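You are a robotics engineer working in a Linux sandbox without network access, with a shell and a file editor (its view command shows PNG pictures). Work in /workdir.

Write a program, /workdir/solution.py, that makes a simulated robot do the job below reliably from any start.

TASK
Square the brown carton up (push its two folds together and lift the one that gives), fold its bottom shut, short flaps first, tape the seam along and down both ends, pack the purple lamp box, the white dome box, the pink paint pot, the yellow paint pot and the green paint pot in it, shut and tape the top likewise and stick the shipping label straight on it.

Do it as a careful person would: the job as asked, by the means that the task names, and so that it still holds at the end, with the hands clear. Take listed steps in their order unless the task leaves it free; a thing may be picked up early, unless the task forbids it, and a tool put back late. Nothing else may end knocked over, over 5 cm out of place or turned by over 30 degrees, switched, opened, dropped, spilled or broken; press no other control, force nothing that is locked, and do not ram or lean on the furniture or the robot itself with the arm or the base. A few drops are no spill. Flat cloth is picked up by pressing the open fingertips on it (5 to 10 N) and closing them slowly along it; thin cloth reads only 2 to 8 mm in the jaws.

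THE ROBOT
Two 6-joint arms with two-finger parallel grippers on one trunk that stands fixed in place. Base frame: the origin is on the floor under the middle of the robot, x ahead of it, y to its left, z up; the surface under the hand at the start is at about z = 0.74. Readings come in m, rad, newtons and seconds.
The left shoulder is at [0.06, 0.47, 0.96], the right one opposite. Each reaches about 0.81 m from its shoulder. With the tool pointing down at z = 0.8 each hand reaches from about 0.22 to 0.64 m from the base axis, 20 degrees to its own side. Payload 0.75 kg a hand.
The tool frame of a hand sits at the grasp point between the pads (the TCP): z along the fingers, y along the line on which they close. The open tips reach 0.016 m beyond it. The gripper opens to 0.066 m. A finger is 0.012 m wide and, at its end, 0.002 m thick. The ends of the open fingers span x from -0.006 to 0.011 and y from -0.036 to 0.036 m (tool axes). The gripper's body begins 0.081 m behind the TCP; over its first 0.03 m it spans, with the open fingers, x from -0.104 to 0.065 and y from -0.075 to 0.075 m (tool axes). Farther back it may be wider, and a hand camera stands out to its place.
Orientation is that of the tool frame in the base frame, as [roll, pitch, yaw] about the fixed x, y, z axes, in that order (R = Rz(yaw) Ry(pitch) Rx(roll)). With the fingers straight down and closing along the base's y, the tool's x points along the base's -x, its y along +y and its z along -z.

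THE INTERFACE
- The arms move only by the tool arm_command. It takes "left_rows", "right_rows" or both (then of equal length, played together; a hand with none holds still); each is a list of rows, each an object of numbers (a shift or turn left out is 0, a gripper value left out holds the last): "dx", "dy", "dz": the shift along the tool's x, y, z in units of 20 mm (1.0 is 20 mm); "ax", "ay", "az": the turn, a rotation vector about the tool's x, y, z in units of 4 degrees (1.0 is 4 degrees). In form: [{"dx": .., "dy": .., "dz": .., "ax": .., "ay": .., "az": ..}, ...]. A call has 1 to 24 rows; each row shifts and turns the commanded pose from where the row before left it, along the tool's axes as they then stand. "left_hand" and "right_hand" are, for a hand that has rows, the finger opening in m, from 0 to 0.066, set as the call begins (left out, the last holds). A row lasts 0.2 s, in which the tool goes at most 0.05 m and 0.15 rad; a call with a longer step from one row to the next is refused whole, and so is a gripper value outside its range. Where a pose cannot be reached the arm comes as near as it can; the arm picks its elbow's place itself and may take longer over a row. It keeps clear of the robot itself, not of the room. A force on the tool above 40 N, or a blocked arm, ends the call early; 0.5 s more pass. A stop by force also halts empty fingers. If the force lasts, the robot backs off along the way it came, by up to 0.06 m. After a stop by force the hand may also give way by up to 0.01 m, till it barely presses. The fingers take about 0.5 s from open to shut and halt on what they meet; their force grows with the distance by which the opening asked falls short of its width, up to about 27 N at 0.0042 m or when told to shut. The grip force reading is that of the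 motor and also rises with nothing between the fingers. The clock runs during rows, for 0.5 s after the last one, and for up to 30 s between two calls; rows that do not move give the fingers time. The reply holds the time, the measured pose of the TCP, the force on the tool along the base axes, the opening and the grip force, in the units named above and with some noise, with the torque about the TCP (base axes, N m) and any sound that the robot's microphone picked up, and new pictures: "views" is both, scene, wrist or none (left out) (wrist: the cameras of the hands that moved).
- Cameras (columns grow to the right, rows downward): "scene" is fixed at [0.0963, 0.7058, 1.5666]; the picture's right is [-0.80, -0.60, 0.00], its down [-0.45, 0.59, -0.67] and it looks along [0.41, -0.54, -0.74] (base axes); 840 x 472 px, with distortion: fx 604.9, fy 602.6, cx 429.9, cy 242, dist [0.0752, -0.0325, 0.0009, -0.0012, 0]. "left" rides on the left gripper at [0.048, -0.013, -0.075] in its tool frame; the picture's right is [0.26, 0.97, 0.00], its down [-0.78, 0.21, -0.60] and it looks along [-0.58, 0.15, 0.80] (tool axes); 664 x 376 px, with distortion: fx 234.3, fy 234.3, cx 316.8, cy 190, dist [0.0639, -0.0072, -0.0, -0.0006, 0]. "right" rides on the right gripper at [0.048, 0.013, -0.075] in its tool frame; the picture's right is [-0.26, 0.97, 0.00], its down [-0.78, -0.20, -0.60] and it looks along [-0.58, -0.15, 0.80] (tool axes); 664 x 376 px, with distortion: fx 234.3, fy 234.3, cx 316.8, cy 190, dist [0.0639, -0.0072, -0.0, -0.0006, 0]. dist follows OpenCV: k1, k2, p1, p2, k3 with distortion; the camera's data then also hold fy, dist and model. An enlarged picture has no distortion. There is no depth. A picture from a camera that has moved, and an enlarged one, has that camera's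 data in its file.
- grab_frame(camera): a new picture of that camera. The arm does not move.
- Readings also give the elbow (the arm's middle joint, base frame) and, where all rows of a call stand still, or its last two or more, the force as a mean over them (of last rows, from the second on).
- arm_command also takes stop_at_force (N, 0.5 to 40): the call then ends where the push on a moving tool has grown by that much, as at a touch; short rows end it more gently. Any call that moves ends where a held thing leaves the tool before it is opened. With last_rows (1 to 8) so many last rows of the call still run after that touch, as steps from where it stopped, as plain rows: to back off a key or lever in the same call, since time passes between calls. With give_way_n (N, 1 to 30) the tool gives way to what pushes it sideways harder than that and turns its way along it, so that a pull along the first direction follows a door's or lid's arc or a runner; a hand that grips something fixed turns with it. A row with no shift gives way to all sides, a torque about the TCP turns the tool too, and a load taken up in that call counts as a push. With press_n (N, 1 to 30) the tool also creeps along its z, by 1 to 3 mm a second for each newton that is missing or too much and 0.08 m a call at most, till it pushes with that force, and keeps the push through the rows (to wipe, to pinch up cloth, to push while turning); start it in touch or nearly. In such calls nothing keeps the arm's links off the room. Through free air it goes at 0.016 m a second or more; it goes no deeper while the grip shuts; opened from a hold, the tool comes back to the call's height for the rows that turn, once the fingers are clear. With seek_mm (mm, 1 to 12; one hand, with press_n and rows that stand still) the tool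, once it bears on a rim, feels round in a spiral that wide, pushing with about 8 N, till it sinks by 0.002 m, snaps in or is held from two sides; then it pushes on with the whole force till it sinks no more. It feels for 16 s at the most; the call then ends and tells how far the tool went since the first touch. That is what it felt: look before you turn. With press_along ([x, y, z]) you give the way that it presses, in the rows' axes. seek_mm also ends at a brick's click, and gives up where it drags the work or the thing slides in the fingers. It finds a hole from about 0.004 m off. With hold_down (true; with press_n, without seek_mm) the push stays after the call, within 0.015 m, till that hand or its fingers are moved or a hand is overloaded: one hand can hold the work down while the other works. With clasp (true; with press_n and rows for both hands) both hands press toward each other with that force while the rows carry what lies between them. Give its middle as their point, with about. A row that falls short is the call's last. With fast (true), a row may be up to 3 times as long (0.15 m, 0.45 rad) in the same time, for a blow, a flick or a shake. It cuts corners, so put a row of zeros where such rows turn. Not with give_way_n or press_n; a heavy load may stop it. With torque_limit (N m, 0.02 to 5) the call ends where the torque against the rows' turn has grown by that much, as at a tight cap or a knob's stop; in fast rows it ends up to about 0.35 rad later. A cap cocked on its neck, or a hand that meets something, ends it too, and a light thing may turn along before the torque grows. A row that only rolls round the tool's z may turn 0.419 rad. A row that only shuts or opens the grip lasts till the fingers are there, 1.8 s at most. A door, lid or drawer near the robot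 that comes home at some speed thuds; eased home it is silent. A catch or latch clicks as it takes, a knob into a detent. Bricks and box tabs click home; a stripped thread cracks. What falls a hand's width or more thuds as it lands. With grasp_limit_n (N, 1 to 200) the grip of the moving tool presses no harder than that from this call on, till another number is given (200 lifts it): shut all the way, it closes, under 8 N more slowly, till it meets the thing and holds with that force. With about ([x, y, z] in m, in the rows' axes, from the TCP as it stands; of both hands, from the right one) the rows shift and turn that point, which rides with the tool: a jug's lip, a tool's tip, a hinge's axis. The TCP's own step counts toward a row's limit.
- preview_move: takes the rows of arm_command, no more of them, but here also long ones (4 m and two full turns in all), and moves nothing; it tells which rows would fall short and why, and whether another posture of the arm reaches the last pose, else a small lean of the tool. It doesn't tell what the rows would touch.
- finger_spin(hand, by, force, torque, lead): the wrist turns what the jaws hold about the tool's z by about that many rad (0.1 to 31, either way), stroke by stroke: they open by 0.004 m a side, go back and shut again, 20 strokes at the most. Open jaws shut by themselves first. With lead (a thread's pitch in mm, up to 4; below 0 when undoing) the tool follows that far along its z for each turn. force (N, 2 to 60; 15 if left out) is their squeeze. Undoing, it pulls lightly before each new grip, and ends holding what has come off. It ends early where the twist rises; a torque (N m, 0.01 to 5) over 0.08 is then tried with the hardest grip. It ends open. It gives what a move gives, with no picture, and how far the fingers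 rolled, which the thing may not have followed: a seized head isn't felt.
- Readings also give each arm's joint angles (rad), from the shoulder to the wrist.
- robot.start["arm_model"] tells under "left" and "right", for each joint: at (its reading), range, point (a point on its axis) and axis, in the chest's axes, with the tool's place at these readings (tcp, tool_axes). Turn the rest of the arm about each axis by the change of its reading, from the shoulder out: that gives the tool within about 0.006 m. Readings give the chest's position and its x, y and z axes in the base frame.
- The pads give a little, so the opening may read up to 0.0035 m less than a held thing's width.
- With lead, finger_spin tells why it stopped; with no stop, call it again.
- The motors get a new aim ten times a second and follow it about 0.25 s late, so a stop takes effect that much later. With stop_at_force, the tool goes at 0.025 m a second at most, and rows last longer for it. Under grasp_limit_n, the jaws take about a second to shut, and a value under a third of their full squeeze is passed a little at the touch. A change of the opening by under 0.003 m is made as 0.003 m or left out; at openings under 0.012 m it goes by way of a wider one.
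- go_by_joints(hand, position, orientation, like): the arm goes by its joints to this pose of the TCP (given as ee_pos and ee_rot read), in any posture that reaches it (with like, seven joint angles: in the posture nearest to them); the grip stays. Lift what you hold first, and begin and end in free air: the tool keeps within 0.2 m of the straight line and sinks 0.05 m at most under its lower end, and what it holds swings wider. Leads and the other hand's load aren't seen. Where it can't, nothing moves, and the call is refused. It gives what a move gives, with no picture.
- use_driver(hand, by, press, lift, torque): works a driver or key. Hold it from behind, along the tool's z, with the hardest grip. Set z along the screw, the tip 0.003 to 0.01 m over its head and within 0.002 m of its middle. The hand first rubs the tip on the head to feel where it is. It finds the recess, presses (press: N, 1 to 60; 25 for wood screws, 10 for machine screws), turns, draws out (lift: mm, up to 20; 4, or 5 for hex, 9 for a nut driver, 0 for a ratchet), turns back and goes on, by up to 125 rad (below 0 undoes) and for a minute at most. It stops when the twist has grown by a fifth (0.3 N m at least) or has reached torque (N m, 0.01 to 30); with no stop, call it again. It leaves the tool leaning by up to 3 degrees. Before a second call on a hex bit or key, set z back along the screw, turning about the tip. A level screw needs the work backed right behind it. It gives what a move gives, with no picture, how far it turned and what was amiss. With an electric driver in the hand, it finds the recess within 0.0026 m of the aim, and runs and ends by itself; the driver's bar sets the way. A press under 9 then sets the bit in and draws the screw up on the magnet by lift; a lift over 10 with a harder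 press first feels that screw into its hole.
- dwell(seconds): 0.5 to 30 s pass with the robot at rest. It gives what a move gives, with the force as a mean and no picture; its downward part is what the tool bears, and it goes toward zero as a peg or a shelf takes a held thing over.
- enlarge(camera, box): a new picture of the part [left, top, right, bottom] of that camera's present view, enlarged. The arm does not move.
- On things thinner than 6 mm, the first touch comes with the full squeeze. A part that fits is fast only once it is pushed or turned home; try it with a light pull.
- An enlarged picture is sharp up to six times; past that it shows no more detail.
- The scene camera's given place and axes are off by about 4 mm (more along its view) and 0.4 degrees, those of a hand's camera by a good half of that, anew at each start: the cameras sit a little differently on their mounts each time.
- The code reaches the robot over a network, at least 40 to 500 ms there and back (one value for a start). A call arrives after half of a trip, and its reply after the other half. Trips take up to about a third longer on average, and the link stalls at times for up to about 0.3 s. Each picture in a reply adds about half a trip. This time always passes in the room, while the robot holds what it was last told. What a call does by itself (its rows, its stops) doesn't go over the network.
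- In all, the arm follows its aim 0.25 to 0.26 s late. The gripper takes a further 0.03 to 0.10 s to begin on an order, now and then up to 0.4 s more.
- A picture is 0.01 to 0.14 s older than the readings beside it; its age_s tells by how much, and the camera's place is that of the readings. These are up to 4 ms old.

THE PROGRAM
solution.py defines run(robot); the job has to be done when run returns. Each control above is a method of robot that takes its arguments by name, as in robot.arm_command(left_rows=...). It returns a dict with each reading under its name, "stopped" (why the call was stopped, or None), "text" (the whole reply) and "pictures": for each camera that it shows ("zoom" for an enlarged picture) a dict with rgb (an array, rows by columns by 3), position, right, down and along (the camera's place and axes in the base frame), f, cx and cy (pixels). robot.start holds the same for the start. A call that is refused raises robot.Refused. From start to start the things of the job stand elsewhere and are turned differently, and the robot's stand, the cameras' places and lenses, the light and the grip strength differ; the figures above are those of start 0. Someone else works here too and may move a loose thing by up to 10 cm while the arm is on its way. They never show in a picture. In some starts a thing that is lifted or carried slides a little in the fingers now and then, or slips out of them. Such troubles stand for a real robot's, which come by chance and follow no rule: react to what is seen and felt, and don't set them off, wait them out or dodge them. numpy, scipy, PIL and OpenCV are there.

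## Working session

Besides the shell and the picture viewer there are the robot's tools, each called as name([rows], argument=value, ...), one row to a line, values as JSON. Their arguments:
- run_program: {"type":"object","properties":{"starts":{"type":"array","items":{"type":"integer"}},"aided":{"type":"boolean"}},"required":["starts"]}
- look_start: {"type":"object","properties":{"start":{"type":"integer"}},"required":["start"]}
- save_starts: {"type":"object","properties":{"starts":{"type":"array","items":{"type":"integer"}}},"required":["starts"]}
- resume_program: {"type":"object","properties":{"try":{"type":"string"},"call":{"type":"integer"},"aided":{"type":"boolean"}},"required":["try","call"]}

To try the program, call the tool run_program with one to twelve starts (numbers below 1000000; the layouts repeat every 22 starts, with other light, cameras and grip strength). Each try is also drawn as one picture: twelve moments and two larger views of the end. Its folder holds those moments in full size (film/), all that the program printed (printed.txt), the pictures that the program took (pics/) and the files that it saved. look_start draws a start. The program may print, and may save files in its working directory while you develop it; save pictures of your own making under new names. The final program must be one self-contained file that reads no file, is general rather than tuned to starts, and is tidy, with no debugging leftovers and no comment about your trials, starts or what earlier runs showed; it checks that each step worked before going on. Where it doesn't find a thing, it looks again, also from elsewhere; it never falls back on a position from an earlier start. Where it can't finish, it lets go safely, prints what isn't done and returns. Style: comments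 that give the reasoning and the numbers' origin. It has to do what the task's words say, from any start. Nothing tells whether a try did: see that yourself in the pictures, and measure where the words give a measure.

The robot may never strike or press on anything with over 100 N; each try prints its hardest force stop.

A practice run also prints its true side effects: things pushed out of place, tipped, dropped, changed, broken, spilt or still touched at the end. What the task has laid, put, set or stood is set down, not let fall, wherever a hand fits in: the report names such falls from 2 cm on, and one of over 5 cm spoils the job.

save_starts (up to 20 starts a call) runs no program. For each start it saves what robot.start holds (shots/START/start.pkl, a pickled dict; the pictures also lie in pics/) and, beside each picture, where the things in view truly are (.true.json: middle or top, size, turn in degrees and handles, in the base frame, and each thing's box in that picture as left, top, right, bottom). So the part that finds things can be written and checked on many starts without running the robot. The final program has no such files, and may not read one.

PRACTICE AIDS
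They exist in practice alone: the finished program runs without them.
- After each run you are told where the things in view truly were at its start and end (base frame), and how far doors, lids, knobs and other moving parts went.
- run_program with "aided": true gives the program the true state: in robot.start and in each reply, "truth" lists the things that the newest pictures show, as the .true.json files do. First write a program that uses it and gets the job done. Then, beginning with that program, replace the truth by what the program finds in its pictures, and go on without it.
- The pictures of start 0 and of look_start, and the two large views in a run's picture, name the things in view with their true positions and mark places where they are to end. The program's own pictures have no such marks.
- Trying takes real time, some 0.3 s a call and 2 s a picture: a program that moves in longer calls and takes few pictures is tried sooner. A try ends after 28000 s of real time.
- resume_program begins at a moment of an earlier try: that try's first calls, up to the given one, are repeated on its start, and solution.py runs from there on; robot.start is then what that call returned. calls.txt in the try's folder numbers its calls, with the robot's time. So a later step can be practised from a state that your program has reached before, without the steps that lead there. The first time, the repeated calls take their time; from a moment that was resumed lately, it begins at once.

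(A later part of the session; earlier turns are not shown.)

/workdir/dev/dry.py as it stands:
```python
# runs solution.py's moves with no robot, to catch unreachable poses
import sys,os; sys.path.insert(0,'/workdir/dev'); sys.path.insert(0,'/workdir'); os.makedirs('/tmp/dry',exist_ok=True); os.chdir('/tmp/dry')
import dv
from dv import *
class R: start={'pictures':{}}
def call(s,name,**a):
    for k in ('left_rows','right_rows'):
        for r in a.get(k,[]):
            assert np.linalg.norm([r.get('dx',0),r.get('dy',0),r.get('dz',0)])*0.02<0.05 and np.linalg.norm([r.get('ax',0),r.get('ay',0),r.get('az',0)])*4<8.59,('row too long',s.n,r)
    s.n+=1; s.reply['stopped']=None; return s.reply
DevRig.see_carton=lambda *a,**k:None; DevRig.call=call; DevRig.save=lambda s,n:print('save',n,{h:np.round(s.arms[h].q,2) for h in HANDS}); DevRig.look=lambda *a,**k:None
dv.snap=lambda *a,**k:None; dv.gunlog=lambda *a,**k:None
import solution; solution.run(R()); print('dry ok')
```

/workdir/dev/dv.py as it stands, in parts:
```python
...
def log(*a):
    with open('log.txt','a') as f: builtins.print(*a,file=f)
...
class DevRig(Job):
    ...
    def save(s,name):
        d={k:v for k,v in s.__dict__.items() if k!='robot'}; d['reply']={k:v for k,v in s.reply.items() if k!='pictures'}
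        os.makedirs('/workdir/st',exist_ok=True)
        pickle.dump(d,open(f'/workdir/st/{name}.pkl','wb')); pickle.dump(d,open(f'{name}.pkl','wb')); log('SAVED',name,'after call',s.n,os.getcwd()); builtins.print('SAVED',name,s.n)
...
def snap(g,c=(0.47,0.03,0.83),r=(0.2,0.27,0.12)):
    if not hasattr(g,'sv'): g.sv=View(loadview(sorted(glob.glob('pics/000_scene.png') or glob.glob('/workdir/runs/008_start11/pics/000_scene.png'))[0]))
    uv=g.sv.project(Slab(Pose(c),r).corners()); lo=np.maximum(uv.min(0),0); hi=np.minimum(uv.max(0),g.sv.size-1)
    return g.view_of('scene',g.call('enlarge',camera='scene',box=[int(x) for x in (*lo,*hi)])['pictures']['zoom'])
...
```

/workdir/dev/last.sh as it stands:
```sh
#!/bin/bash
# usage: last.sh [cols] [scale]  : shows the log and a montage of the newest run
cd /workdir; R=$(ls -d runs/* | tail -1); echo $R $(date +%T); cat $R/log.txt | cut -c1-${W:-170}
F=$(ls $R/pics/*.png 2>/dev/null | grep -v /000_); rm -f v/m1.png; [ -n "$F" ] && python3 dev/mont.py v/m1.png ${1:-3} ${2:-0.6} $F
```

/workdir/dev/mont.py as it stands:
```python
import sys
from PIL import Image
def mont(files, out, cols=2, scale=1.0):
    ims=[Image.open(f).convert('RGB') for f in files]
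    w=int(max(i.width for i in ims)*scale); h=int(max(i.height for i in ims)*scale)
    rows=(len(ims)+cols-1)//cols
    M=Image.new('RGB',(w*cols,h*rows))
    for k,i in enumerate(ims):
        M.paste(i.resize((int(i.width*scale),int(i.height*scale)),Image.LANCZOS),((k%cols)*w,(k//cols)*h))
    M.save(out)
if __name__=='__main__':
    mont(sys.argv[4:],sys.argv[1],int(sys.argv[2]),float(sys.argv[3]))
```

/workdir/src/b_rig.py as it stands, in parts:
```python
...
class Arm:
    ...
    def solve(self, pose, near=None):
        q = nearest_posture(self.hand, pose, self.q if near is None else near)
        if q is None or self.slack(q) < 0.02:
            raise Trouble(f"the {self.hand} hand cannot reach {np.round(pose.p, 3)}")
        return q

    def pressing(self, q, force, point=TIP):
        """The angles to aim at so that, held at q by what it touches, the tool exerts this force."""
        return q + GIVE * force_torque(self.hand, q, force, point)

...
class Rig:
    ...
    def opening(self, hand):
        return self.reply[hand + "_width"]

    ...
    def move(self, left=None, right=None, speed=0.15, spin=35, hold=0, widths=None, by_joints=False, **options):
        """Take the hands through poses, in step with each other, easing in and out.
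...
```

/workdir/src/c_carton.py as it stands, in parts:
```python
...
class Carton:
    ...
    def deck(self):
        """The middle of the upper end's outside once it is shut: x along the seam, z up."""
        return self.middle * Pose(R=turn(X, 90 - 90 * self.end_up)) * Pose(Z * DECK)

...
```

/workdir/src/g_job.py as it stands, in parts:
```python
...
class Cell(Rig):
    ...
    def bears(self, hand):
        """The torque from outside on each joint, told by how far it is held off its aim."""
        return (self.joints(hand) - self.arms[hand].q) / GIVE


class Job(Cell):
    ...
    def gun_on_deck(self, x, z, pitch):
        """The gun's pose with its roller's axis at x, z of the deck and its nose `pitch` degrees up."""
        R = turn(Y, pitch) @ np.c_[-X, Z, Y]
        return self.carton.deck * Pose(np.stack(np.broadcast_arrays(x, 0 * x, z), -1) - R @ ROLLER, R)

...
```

resume_program(try="051_start11", call=78, aided=true)

```text
start 11: the program ran to its end; ended at 338 s after 28 calls; force stops 0; side effects: parcel back bottom is still touched; parcel front bottom is still touched; parcel gun is still touched; picture: runs/052_start11/film.png
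truly, at the start (base frame, m): brown carton middle [0.48, 0.085, 0.742], turned -90.0 degrees; purple lamp box middle [0.445, -0.481, 0.756], turned 147.0 degrees; brown carton inside top [0.435, 0.085, 0.828], turned -90.0 degrees; white dome box middle [0.313, -0.424, 0.76], turned 169.0 degrees; pink paint pot middle [0.404, 0.252, 0.76], turned 4.0 degrees; yellow paint pot middle [0.43, 0.347, 0.76], turned -136.0 degrees; green paint pot middle [0.457, 0.494, 0.76], turned -67.0 degrees; shipping label middle [0.555, 0.34, 0.815], turned -90.0 degrees; brown carton back bottom flap middle [0.386, -0.085, 0.752], turned to 0.0 degrees (shut 90.0, open 0.0); brown carton left bottom flap middle [0.39, 0.12, 0.749], turned to 0.0 degrees (shut 90.0, open 0.0); label feeder middle [0.581, 0.34, 0.777], turned -90.0 degrees; brown carton right bottom flap middle [0.39, -0.12, 0.745], turned to -0.0 degrees (shut 90.0, open 0.0); brown carton left wall middle [0.48, 0.12, 0.749], turned to 2.0 degrees (shut 90.0, open 0.0); brown carton front bottom flap middle [0.386, 0.085, 0.742], turned to 0.0 degrees (shut 90.0, open 0.0); brown carton back wall middle [0.48, -0.085, 0.752], turned to 178.0 degrees (shut 90.0, open 0.0); brown carton right wall middle [0.48, -0.12, 0.745], turned to 2.0 degrees (shut 90.0, open 0.0)
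truly, at the end (base frame, m): brown carton middle [0.328, -0.081, 0.876], turned -47.0 degrees; purple lamp box middle [0.445, -0.481, 0.756], turned 147.0 degrees; brown carton inside top [0.391, -0.021, 0.921], turned -47.0 degrees; white dome box middle [0.313, -0.424, 0.76], turned 169.0 degrees; brown carton left bottom flap middle [0.338, 0.033, 0.923], turned to 90.0 degrees (shut 90.0, open 0.0); red tape gun middle [0.431, -0.064, 1.088], turned -27.0 degrees; brown carton left wall middle [0.31, 0.065, 0.876], turned to 87.8 degrees (shut 90.0, open 0.0); brown carton front bottom flap middle [0.359, -0.051, 0.927], turned to 90.3 degrees (shut 90.0, open 0.0); brown carton back bottom flap middle [0.427, 0.004, 0.927], turned to 90.3 degrees (shut 90.0, open 0.0); brown carton back wall middle [0.459, 0.033, 0.876], turned to 92.2 degrees (shut 90.0, open 0.0); brown carton left top flap middle [0.31, 0.065, 0.786], turned to -0.0 degrees (shut 90.0, open 0.0); brown carton right bottom flap middle [0.448, -0.08, 0.923], turned to 90.3 degrees (shut 90.0, open 0.0); brown carton front top flap middle [0.329, -0.08, 0.783], turned to 1.1 degrees (shut 90.0, open 0.0); brown carton right wall middle [0.477, -0.112, 0.876], turned to 87.8 degrees (shut 90.0, open 0.0); brown carton right top flap middle [0.477, -0.113, 0.787], turned to -0.0 degrees (shut 90.0, open 0.0); label feeder middle [0.581, 0.34, 0.777], turned -90.0 degrees
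truly, parts that move: brown carton back bottom flap turns from 90 (shut) to 0 (open) degrees: 0 at the start, -2.5 to 90.3 on the way, 90.3 at the end; brown carton left bottom flap turns from 90 (shut) to 0 (open) degrees: 0 at the start, 0 to 146.2 on the way, 90 at the end; brown carton right bottom flap turns from 90 (shut) to 0 (open) degrees: -0 at the start, -0 to 148.4 on the way, 90.3 at the end; brown carton left wall turns from 90 (shut) to 0 (open) degrees: 2 at the start, 2 to 90.7 on the way, 87.8 at the end; brown carton front bottom flap turns from 90 (shut) to 0 (open) degrees: 0 at the start, 0 to 90.3 on the way, 90.3 at the end; brown carton back wall turns from 90 (shut) to 0 (open) degrees: 178 at the start, 89.3 to 178 on the way, 92.2 at the end; brown carton right wall turns from 90 (shut) to 0 (open) degrees: 2 at the start, 2 to 90.7 on the way, 87.8 at the end; brown carton right top flap turns from 90 (shut) to 0 (open) degrees: -0 at the start, -0 to -0 on the way, -0 at the end
SAVED pre 94
SAVED half 106
```

```bash
cd /workdir; W=200 dev/last.sh 2 1 | sed 's/ q=.*//' | grep -v '^ \['
```

```text
runs/052_start11 08:29:33
hold 0.2079340853591659 (0.085, 0, 0) 10 180 [ 1.0166  0.4582  1.3111 -0.034   1.2011  0.2069]
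[held] n=84 t=285.0
   l p=[0.335 0.034 0.947] e=[ 0 -4 12] a=[-1.3 -0.9  0. ] F=[ 0  1 12] w=0.0651 eq=[ 0.3 -1.  -0.5 -0.2 -0.   0.3]
   r p=[ 0.356 -0.423  1.058] e=[-4 -3 -2] a=[ 0.3  0.2 -0.5] F=[2 1 0] w=0.0 eq=[-0.6 -0.7  1.1  0.4 -0.2 -0.2]
   CARTON  n=84: c=[0.328, -0.081, 0.877] yaw=-47.0 tilt=90 Bb=90 Fb=90 Lb=90 Rb=90 Ft=1 Lt=-0 Bw=92 Lw=88
   truth carton [ 0.3933 -0.0238  0.8765] x [-0.684  0.73  -0.003] z [ 0.003 -0.002 -1.   ] 87.9
gun -9 1.3075184869485577 [ 0.2577  0.6107  1.7426 -0.0895  0.5866 -2.8318]
  lift n=89 roller=[-480.5   28.2 -107. ] pitch=-1 tau=[-0.61  1.27  3.62  0.41 -0.57 -0.09] gunc=[ 1. -3.  2.] w=0.0217 C=[0.328, -0.081, 0.876] -47.0
1.1379050049260848 [[ 0.2161  0.378   1.7823 -1.117  -0.7226  1.4266]
  pre n=91 roller=[-161.9    3.3  -55.6] pitch=-122 tau=[-0.69  1.22  3.96 -1.11 -0.51 -0.05] gunc=[1. 2. 4.] w=0.0217 C=[0.328, -0.081, 0.876] -47.0
  settled n=94 roller=[-158.8   -0.   -48.1] pitch=-122 tau=[ 0.65 -1.51  2.69  0.8   0.06 -0.02] gunc=[0. 1. 3.] w=0.0217 C=[0.328, -0.081, 0.876] -47.0
SAVED pre after call 94 /workdir/runs/052_start11
  touch n=95 roller=[-136.5   -4.8  -48.4] pitch=-122 tau=[ 1.16  1.17 -7.88  1.6   1.3  -0.1 ] gunc=[1. 1. 4.] w=0.0217 C=[0.328, -0.081, 0.876] -47.0
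  2 n=96 roller=[-136.5   -5.3  -48.4] pitch=-122 tau=[ 0.07  1.1  -5.65  3.86  1.45 -0.45] gunc=[-0.  2.  4.] w=0.0217 C=[0.328, -0.081, 0.876] -47.0
  4 n=97 roller=[-135.4   -5.2  -46.9] pitch=-122 tau=[-1.03  0.47 -4.7   4.22  1.41 -0.67] gunc=[2. 1. 4.] w=0.0217 C=[0.328, -0.081, 0.876] -47.0
  6 n=98 roller=[-133.6   -4.7  -45.8] pitch=-123 tau=[-2.13  0.4  -5.02  3.43  1.74 -0.75] gunc=[1. 1. 4.] w=0.022 C=[0.328, -0.081, 0.876] -47.0
  3 n=100 roller=[-131.3   -4.5  -31.2] pitch=-122 tau=[-1.88  2.78 -6.55  2.69  1.1  -0.7 ] gunc=[1. 0. 3.] w=0.022 C=[0.328, -0.081, 0.877] -47.0
  6 n=101 roller=[-131.    -4.7   -4.2] pitch=-119 tau=[-2.14  2.78 -7.08  2.65  0.73 -0.71] gunc=[0. 0. 3.] w=0.022 C=[0.328, -0.081, 0.877] -47.0
  11 n=102 roller=[-126.1   -1.7    3.3] pitch=-98 tau=[-0.14  1.12 -5.46  4.18  0.42 -0.33] gunc=[-1. -1.  2.] w=0.022 C=[0.328, -0.081, 0.877] -47.0
   call 103 None ['heard: rip']
   call 104 None ['heard: rip, rip']
  17 n=104 roller=[-18.9  -1.5  14.8] pitch=-83 tau=[ 1.35 -2.63 -9.73  2.99  0.39 -0.13] gunc=[ 3. -1. -1.] w=0.0217 C=[0.328, -0.081, 0.876] -47.0
[half] n=104 t=337.0
   l p=[0.335 0.034 0.946] e=[ 0 -4 12] a=[-1.2 -0.9 -0.1] F=[ 0  0 14] w=0.0655 eq=[ 0.3 -0.9 -0.7 -0.2  0.1  0.2]
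   r p=[ 0.419 -0.043  1.129] e=[-3  3 12] a=[ 1.2 -0.5  0.4] F=[-1 -5  2] w=0.0217 eq=[ 0.4 -0.6 -0.9  0.9  0.1 -0.6]
   CARTON  n=104: c=[0.328, -0.081, 0.876] yaw=-47.0 tilt=90 Bb=90 Fb=90 Lb=90 Rb=90 Lt=-0 Bw=92 Lw=88
SAVED half after call 106 /workdir/runs/052_start11
```

View /workdir/v/m1.png

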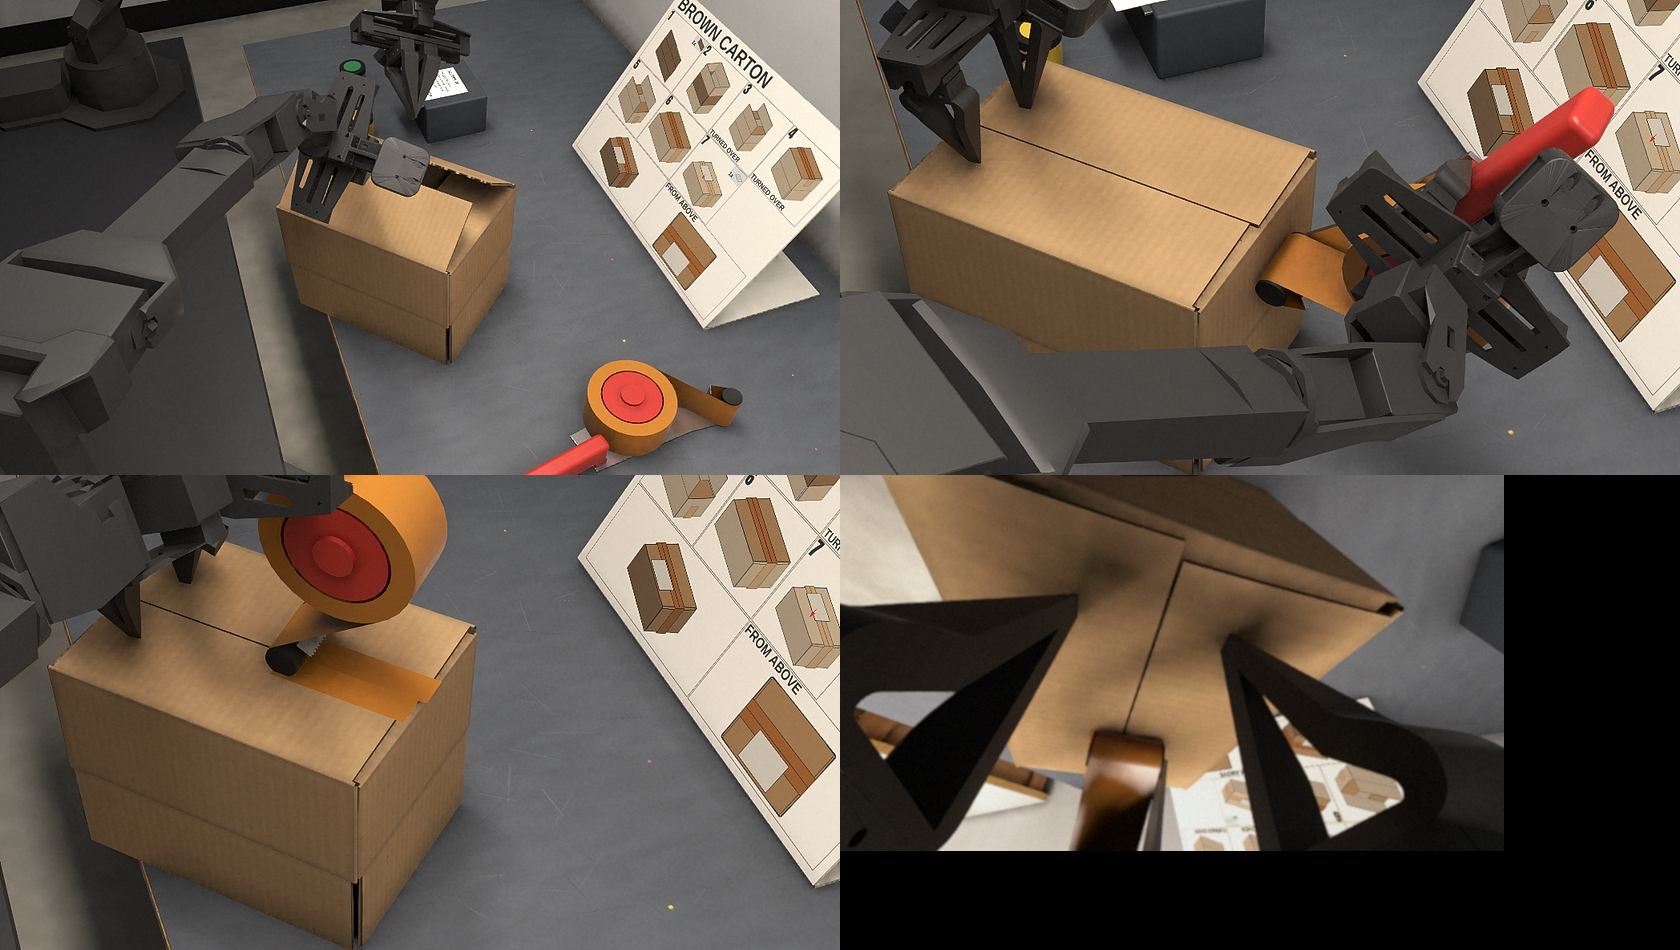

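```bash
cd /workdir; cat >> dev/dv.py <<'E'
def roll(g,tag):
    G=g.carton.deck.inv()*g.at('right')*g.gun_held
    t=g.T['red tape gun']; c=g.at('right').inv()(t['centre'])
    log(f"  {tag} n={g.n} roller={np.round(G(ROLLER)*1000,1)} pitch={np.degrees(np.arctan2(G.R[2,0],-G.R[0,0])):.0f} t6={g.bears('right')[5]:.2f} F={np.round(g.reply['right_force']@g.carton.deck.R)} gunc={np.round((c-g.gun_held.p)*1000)} w={g.opening('right')} C={g.T['brown carton']['centre']} {g.T['brown carton']['yaw']}")
def gq(g,x,z,pitch,ang=0,f=0,near=None):
    q=g.right.solve(g.gun_on_deck(np.array(x),z,pitch)*g.gun_held.inv(),near)
    return g.right.pressing(q,-f*(g.carton.deck.R@vec(np.sin(np.radians(ang)),0,np.cos(np.radians(ang)))),g.gun_held(ROLLER))
E
cat > solution.py <<'E'
import sys; sys.path.insert(0,'/workdir/dev')
from dv import *
def run(robot):
    g=DevRig(robot,'/workdir/runs/052_start11/pre.pkl'); arm=g.right; arm.trim*=0.5
    g.move(left=g.left.pressing(g.left.q,-Z*7),speed=0.03)
    ph=-152
    g.move(right=gq(g,-0.155,-0.06,ph),speed=0.05,spin=15); roll(g,'pre')
    g.move(right=gq(g,-0.136,-0.06,ph),speed=0.03); roll(g,'touch')
    for z,f in ((-0.06,5),(-0.05,5),(-0.05,8),(-0.04,8),(-0.04,12),(-0.02,12)):
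        g.move(right=gq(g,-0.136,z,ph,-90,f),speed=0.03,hold=1); roll(g,(z,f))
    snap(g,(0.47,-0.11,0.90),(0.08,0.08,0.08)); g.note(''); g.save('wall')
E
python3 dev/dry.py
```

```text
save wall {'left': array([ 1.02,  0.49,  1.32, -0.03,  1.2 ,  0.21]), 'right': array([ 0.17,  0.57,  1.73, -1.08, -0.95,  1.86])}
dry ok
```

resume_program(try="052_start11", call=94, aided=true)

```text
start 11: the program ran to its end; ended at 329 s after 10 calls; force stops 0; side effects: parcel back bottom is still touched; parcel front bottom is still touched; parcel gun is still touched; picture: runs/053_start11/film.png
truly, at the start (base frame, m): brown carton middle [0.48, 0.085, 0.742], turned -90.0 degrees; purple lamp box middle [0.445, -0.481, 0.756], turned 147.0 degrees; brown carton inside top [0.435, 0.085, 0.828], turned -90.0 degrees; white dome box middle [0.313, -0.424, 0.76], turned 169.0 degrees; pink paint pot middle [0.404, 0.252, 0.76], turned 4.0 degrees; yellow paint pot middle [0.43, 0.347, 0.76], turned -136.0 degrees; green paint pot middle [0.457, 0.494, 0.76], turned -67.0 degrees; shipping label middle [0.555, 0.34, 0.815], turned -90.0 degrees; brown carton back bottom flap middle [0.386, -0.085, 0.752], turned to 0.0 degrees (shut 90.0, open 0.0); brown carton left bottom flap middle [0.39, 0.12, 0.749], turned to 0.0 degrees (shut 90.0, open 0.0); label feeder middle [0.581, 0.34, 0.777], turned -90.0 degrees; brown carton right bottom flap middle [0.39, -0.12, 0.745], turned to -0.0 degrees (shut 90.0, open 0.0); brown carton left wall middle [0.48, 0.12, 0.749], turned to 2.0 degrees (shut 90.0, open 0.0); brown carton front bottom flap middle [0.386, 0.085, 0.742], turned to 0.0 degrees (shut 90.0, open 0.0); brown carton back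 wall middle [0.48, -0.085, 0.752], turned to 178.0 degrees (shut 90.0, open 0.0); brown carton right wall middle [0.48, -0.12, 0.745], turned to 2.0 degrees (shut 90.0, open 0.0)
truly, at the end (base frame, m): brown carton middle [0.326, -0.08, 0.878], turned -47.0 degrees; purple lamp box middle [0.445, -0.481, 0.756], turned 147.0 degrees; brown carton inside top [0.389, -0.02, 0.922], turned -47.0 degrees; white dome box middle [0.313, -0.424, 0.76], turned 169.0 degrees; yellow paint pot middle [0.43, 0.347, 0.76], turned -136.0 degrees; green paint pot middle [0.457, 0.494, 0.76], turned -67.0 degrees; shipping label middle [0.555, 0.34, 0.815], turned -90.0 degrees; brown carton left bottom flap middle [0.336, 0.034, 0.923], turned to 90.1 degrees (shut 90.0, open 0.0); red tape gun middle [0.589, -0.225, 0.924], turned 130.0 degrees; brown carton left wall middle [0.309, 0.066, 0.876], turned to 87.8 degrees (shut 90.0, open 0.0); brown carton front bottom flap middle [0.357, -0.05, 0.928], turned to 90.3 degrees (shut 90.0, open 0.0); brown carton back bottom flap middle [0.425, 0.005, 0.929], turned to 90.3 degrees (shut 90.0, open 0.0); brown carton back wall middle [0.457, 0.034, 0.878], turned to 92.2 degrees (shut 90.0, open 0.0); brown carton right bottom flap middle [0.446, -0.078, 0.926], turned to 90.3 degrees (shut 90.0, open 0.0); brown carton front top flap middle [0.328, -0.08, 0.784], turned to 1.2 degrees (shut 90.0, open 0.0); brown carton right wall middle [0.475, -0.111, 0.88], turned to 87.8 degrees (shut 90.0, open 0.0)
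truly, parts that move: brown carton back bottom flap turns from 90 (shut) to 0 (open) degrees: 0 at the start, 0 to 90.3 on the way, 90.3 at the end; brown carton left bottom flap turns from 90 (shut) to 0 (open) degrees: 0 at the start, 0 to 90.1 on the way, 90.1 at the end; brown carton right bottom flap turns from 90 (shut) to 0 (open) degrees: -0 at the start, -0 to 90.3 on the way, 90.3 at the end; brown carton left wall turns from 90 (shut) to 0 (open) degrees: 2 at the start, 2 to 87.8 on the way, 87.8 at the end; brown carton front bottom flap turns from 90 (shut) to 0 (open) degrees: 0 at the start, 0 to 90.3 on the way, 90.3 at the end; brown carton back wall turns from 90 (shut) to 0 (open) degrees: 178 at the start, 92.1 to 178 on the way, 92.2 at the end; brown carton right wall turns from 90 (shut) to 0 (open) degrees: 2 at the start, 2 to 87.9 on the way, 87.8 at the end; brown carton front top flap turns from 90 (shut) to 0 (open) degrees: 2 at the start, 1.2 to 2 on the way, 1.2 at the end
SAVED wall 104
```

```bash
cd /workdir; W=200 dev/last.sh 2 1 | sed 's/ q=.*//' | grep -v '^ \['
```

```text
runs/053_start11 08:33:23
  pre n=96 roller=[-154.8   -0.9  -63.5] pitch=-152 t6=-0.14 F=[ 4.  5. -2.] gunc=[1. 3. 5.] w=0.0217 C=[0.328, -0.081, 0.877] -47.0
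  touch n=97 roller=[-139.2   -2.4  -63. ] pitch=-152 t6=-0.17 F=[-6. -4. -8.] gunc=[2. 2. 4.] w=0.0217 C=[0.328, -0.081, 0.877] -47.0
  (-0.06, 5) n=98 roller=[-138.8   -2.   -62.9] pitch=-152 t6=-0.39 F=[-8. -4. -6.] gunc=[2. 2. 4.] w=0.0217 C=[0.328, -0.081, 0.877] -47.0
  (-0.05, 5) n=99 roller=[-137.3   -1.   -54.7] pitch=-152 t6=-0.39 F=[-7. -4. -9.] gunc=[1. 0. 3.] w=0.0217 C=[0.327, -0.081, 0.877] -47.0
  (-0.05, 8) n=100 roller=[-137.2   -1.2  -52.9] pitch=-152 t6=-0.48 F=[-9. -2. -7.] gunc=[2. 0. 4.] w=0.0217 C=[0.327, -0.08, 0.877] -47.0
  (-0.04, 8) n=101 roller=[-136.5   -2.3  -44.8] pitch=-152 t6=-0.58 F=[-9. -3. -9.] gunc=[2. 0. 4.] w=0.022 C=[0.327, -0.08, 0.877] -47.0
  (-0.04, 12) n=102 roller=[-134.7   -2.3  -43.1] pitch=-152 t6=-0.61 F=[-13.  -3.  -8.] gunc=[1. 1. 2.] w=0.022 C=[0.326, -0.08, 0.877] -47.0
   call 103 None ['heard: rip']
  (-0.02, 12) n=103 roller=[-132.8   -1.9  -22.2] pitch=-153 t6=-0.53 F=[-9.  0. -8.] gunc=[ 1. -1.  3.] w=0.0224 C=[0.326, -0.08, 0.877] -47.0
[] n=104 t=328.6
   l p=[0.332 0.036 0.945] e=[-2 -3 19] a=[-1.6 -1.2 -0.2] F=[-3  2 23] w=0.0655 eq=[ 0.4 -1.8 -0.5 -0.2  0.3  0.2]
   r p=[ 0.611 -0.246  0.959] e=[ 10 -16  -3] a=[-1.4 -1.7 -2. ] F=[ 6 -7 -8] w=0.0224 eq=[-1.6  0.6 -0.6  0.4  0.5 -2.4]
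   CARTON  n=104: c=[0.326, -0.08, 0.878] yaw=-47.0 tilt=90 Bb=90 Fb=90 Lb=90 Rb=90 Ft=1 Bw=92 Lw=88 Rw=88
SAVED wall after call 104 /workdir/runs/053_start11
```

View /workdir/v/m1.png

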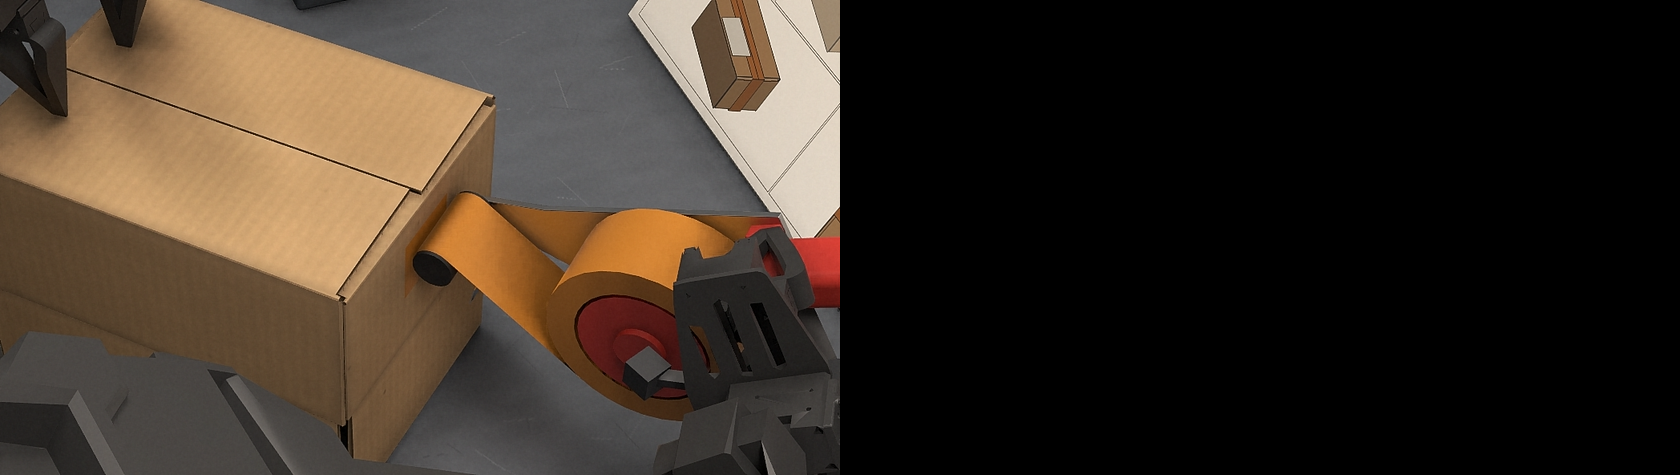

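```bash
cd /workdir; ls; ls src dev; wc -l src/*.py dev/*.py
```

```text
dev
pics
runs
shots
solution.py
src
st
start0
v
dev:
__pycache__
an1.py
an2.py
an3.py
an4.py
dry.py
dv.py
e_flaps.py
e_gun.py
e_stand.py
give.py
last.sh
lay.py
lib0.py
mont.py
mot.py
station.py

src:
a_core.py
b_rig.py
c_carton.py
d_calib.py
e_plan.py
g_job.py
  258 src/a_core.py
  213 src/b_rig.py
  119 src/c_carton.py
  130 src/d_calib.py
  183 src/e_plan.py
  250 src/g_job.py
   57 dev/an1.py
   46 dev/an2.py
   12 dev/an3.py
   20 dev/an4.py
   13 dev/dry.py
  139 dev/dv.py
   49 dev/e_flaps.py
   25 dev/e_gun.py
   32 dev/e_stand.py
   17 dev/give.py
   29 dev/lay.py
   68 dev/lib0.py
   12 dev/mont.py
   94 dev/mot.py
   83 dev/station.py
 1849 total
```

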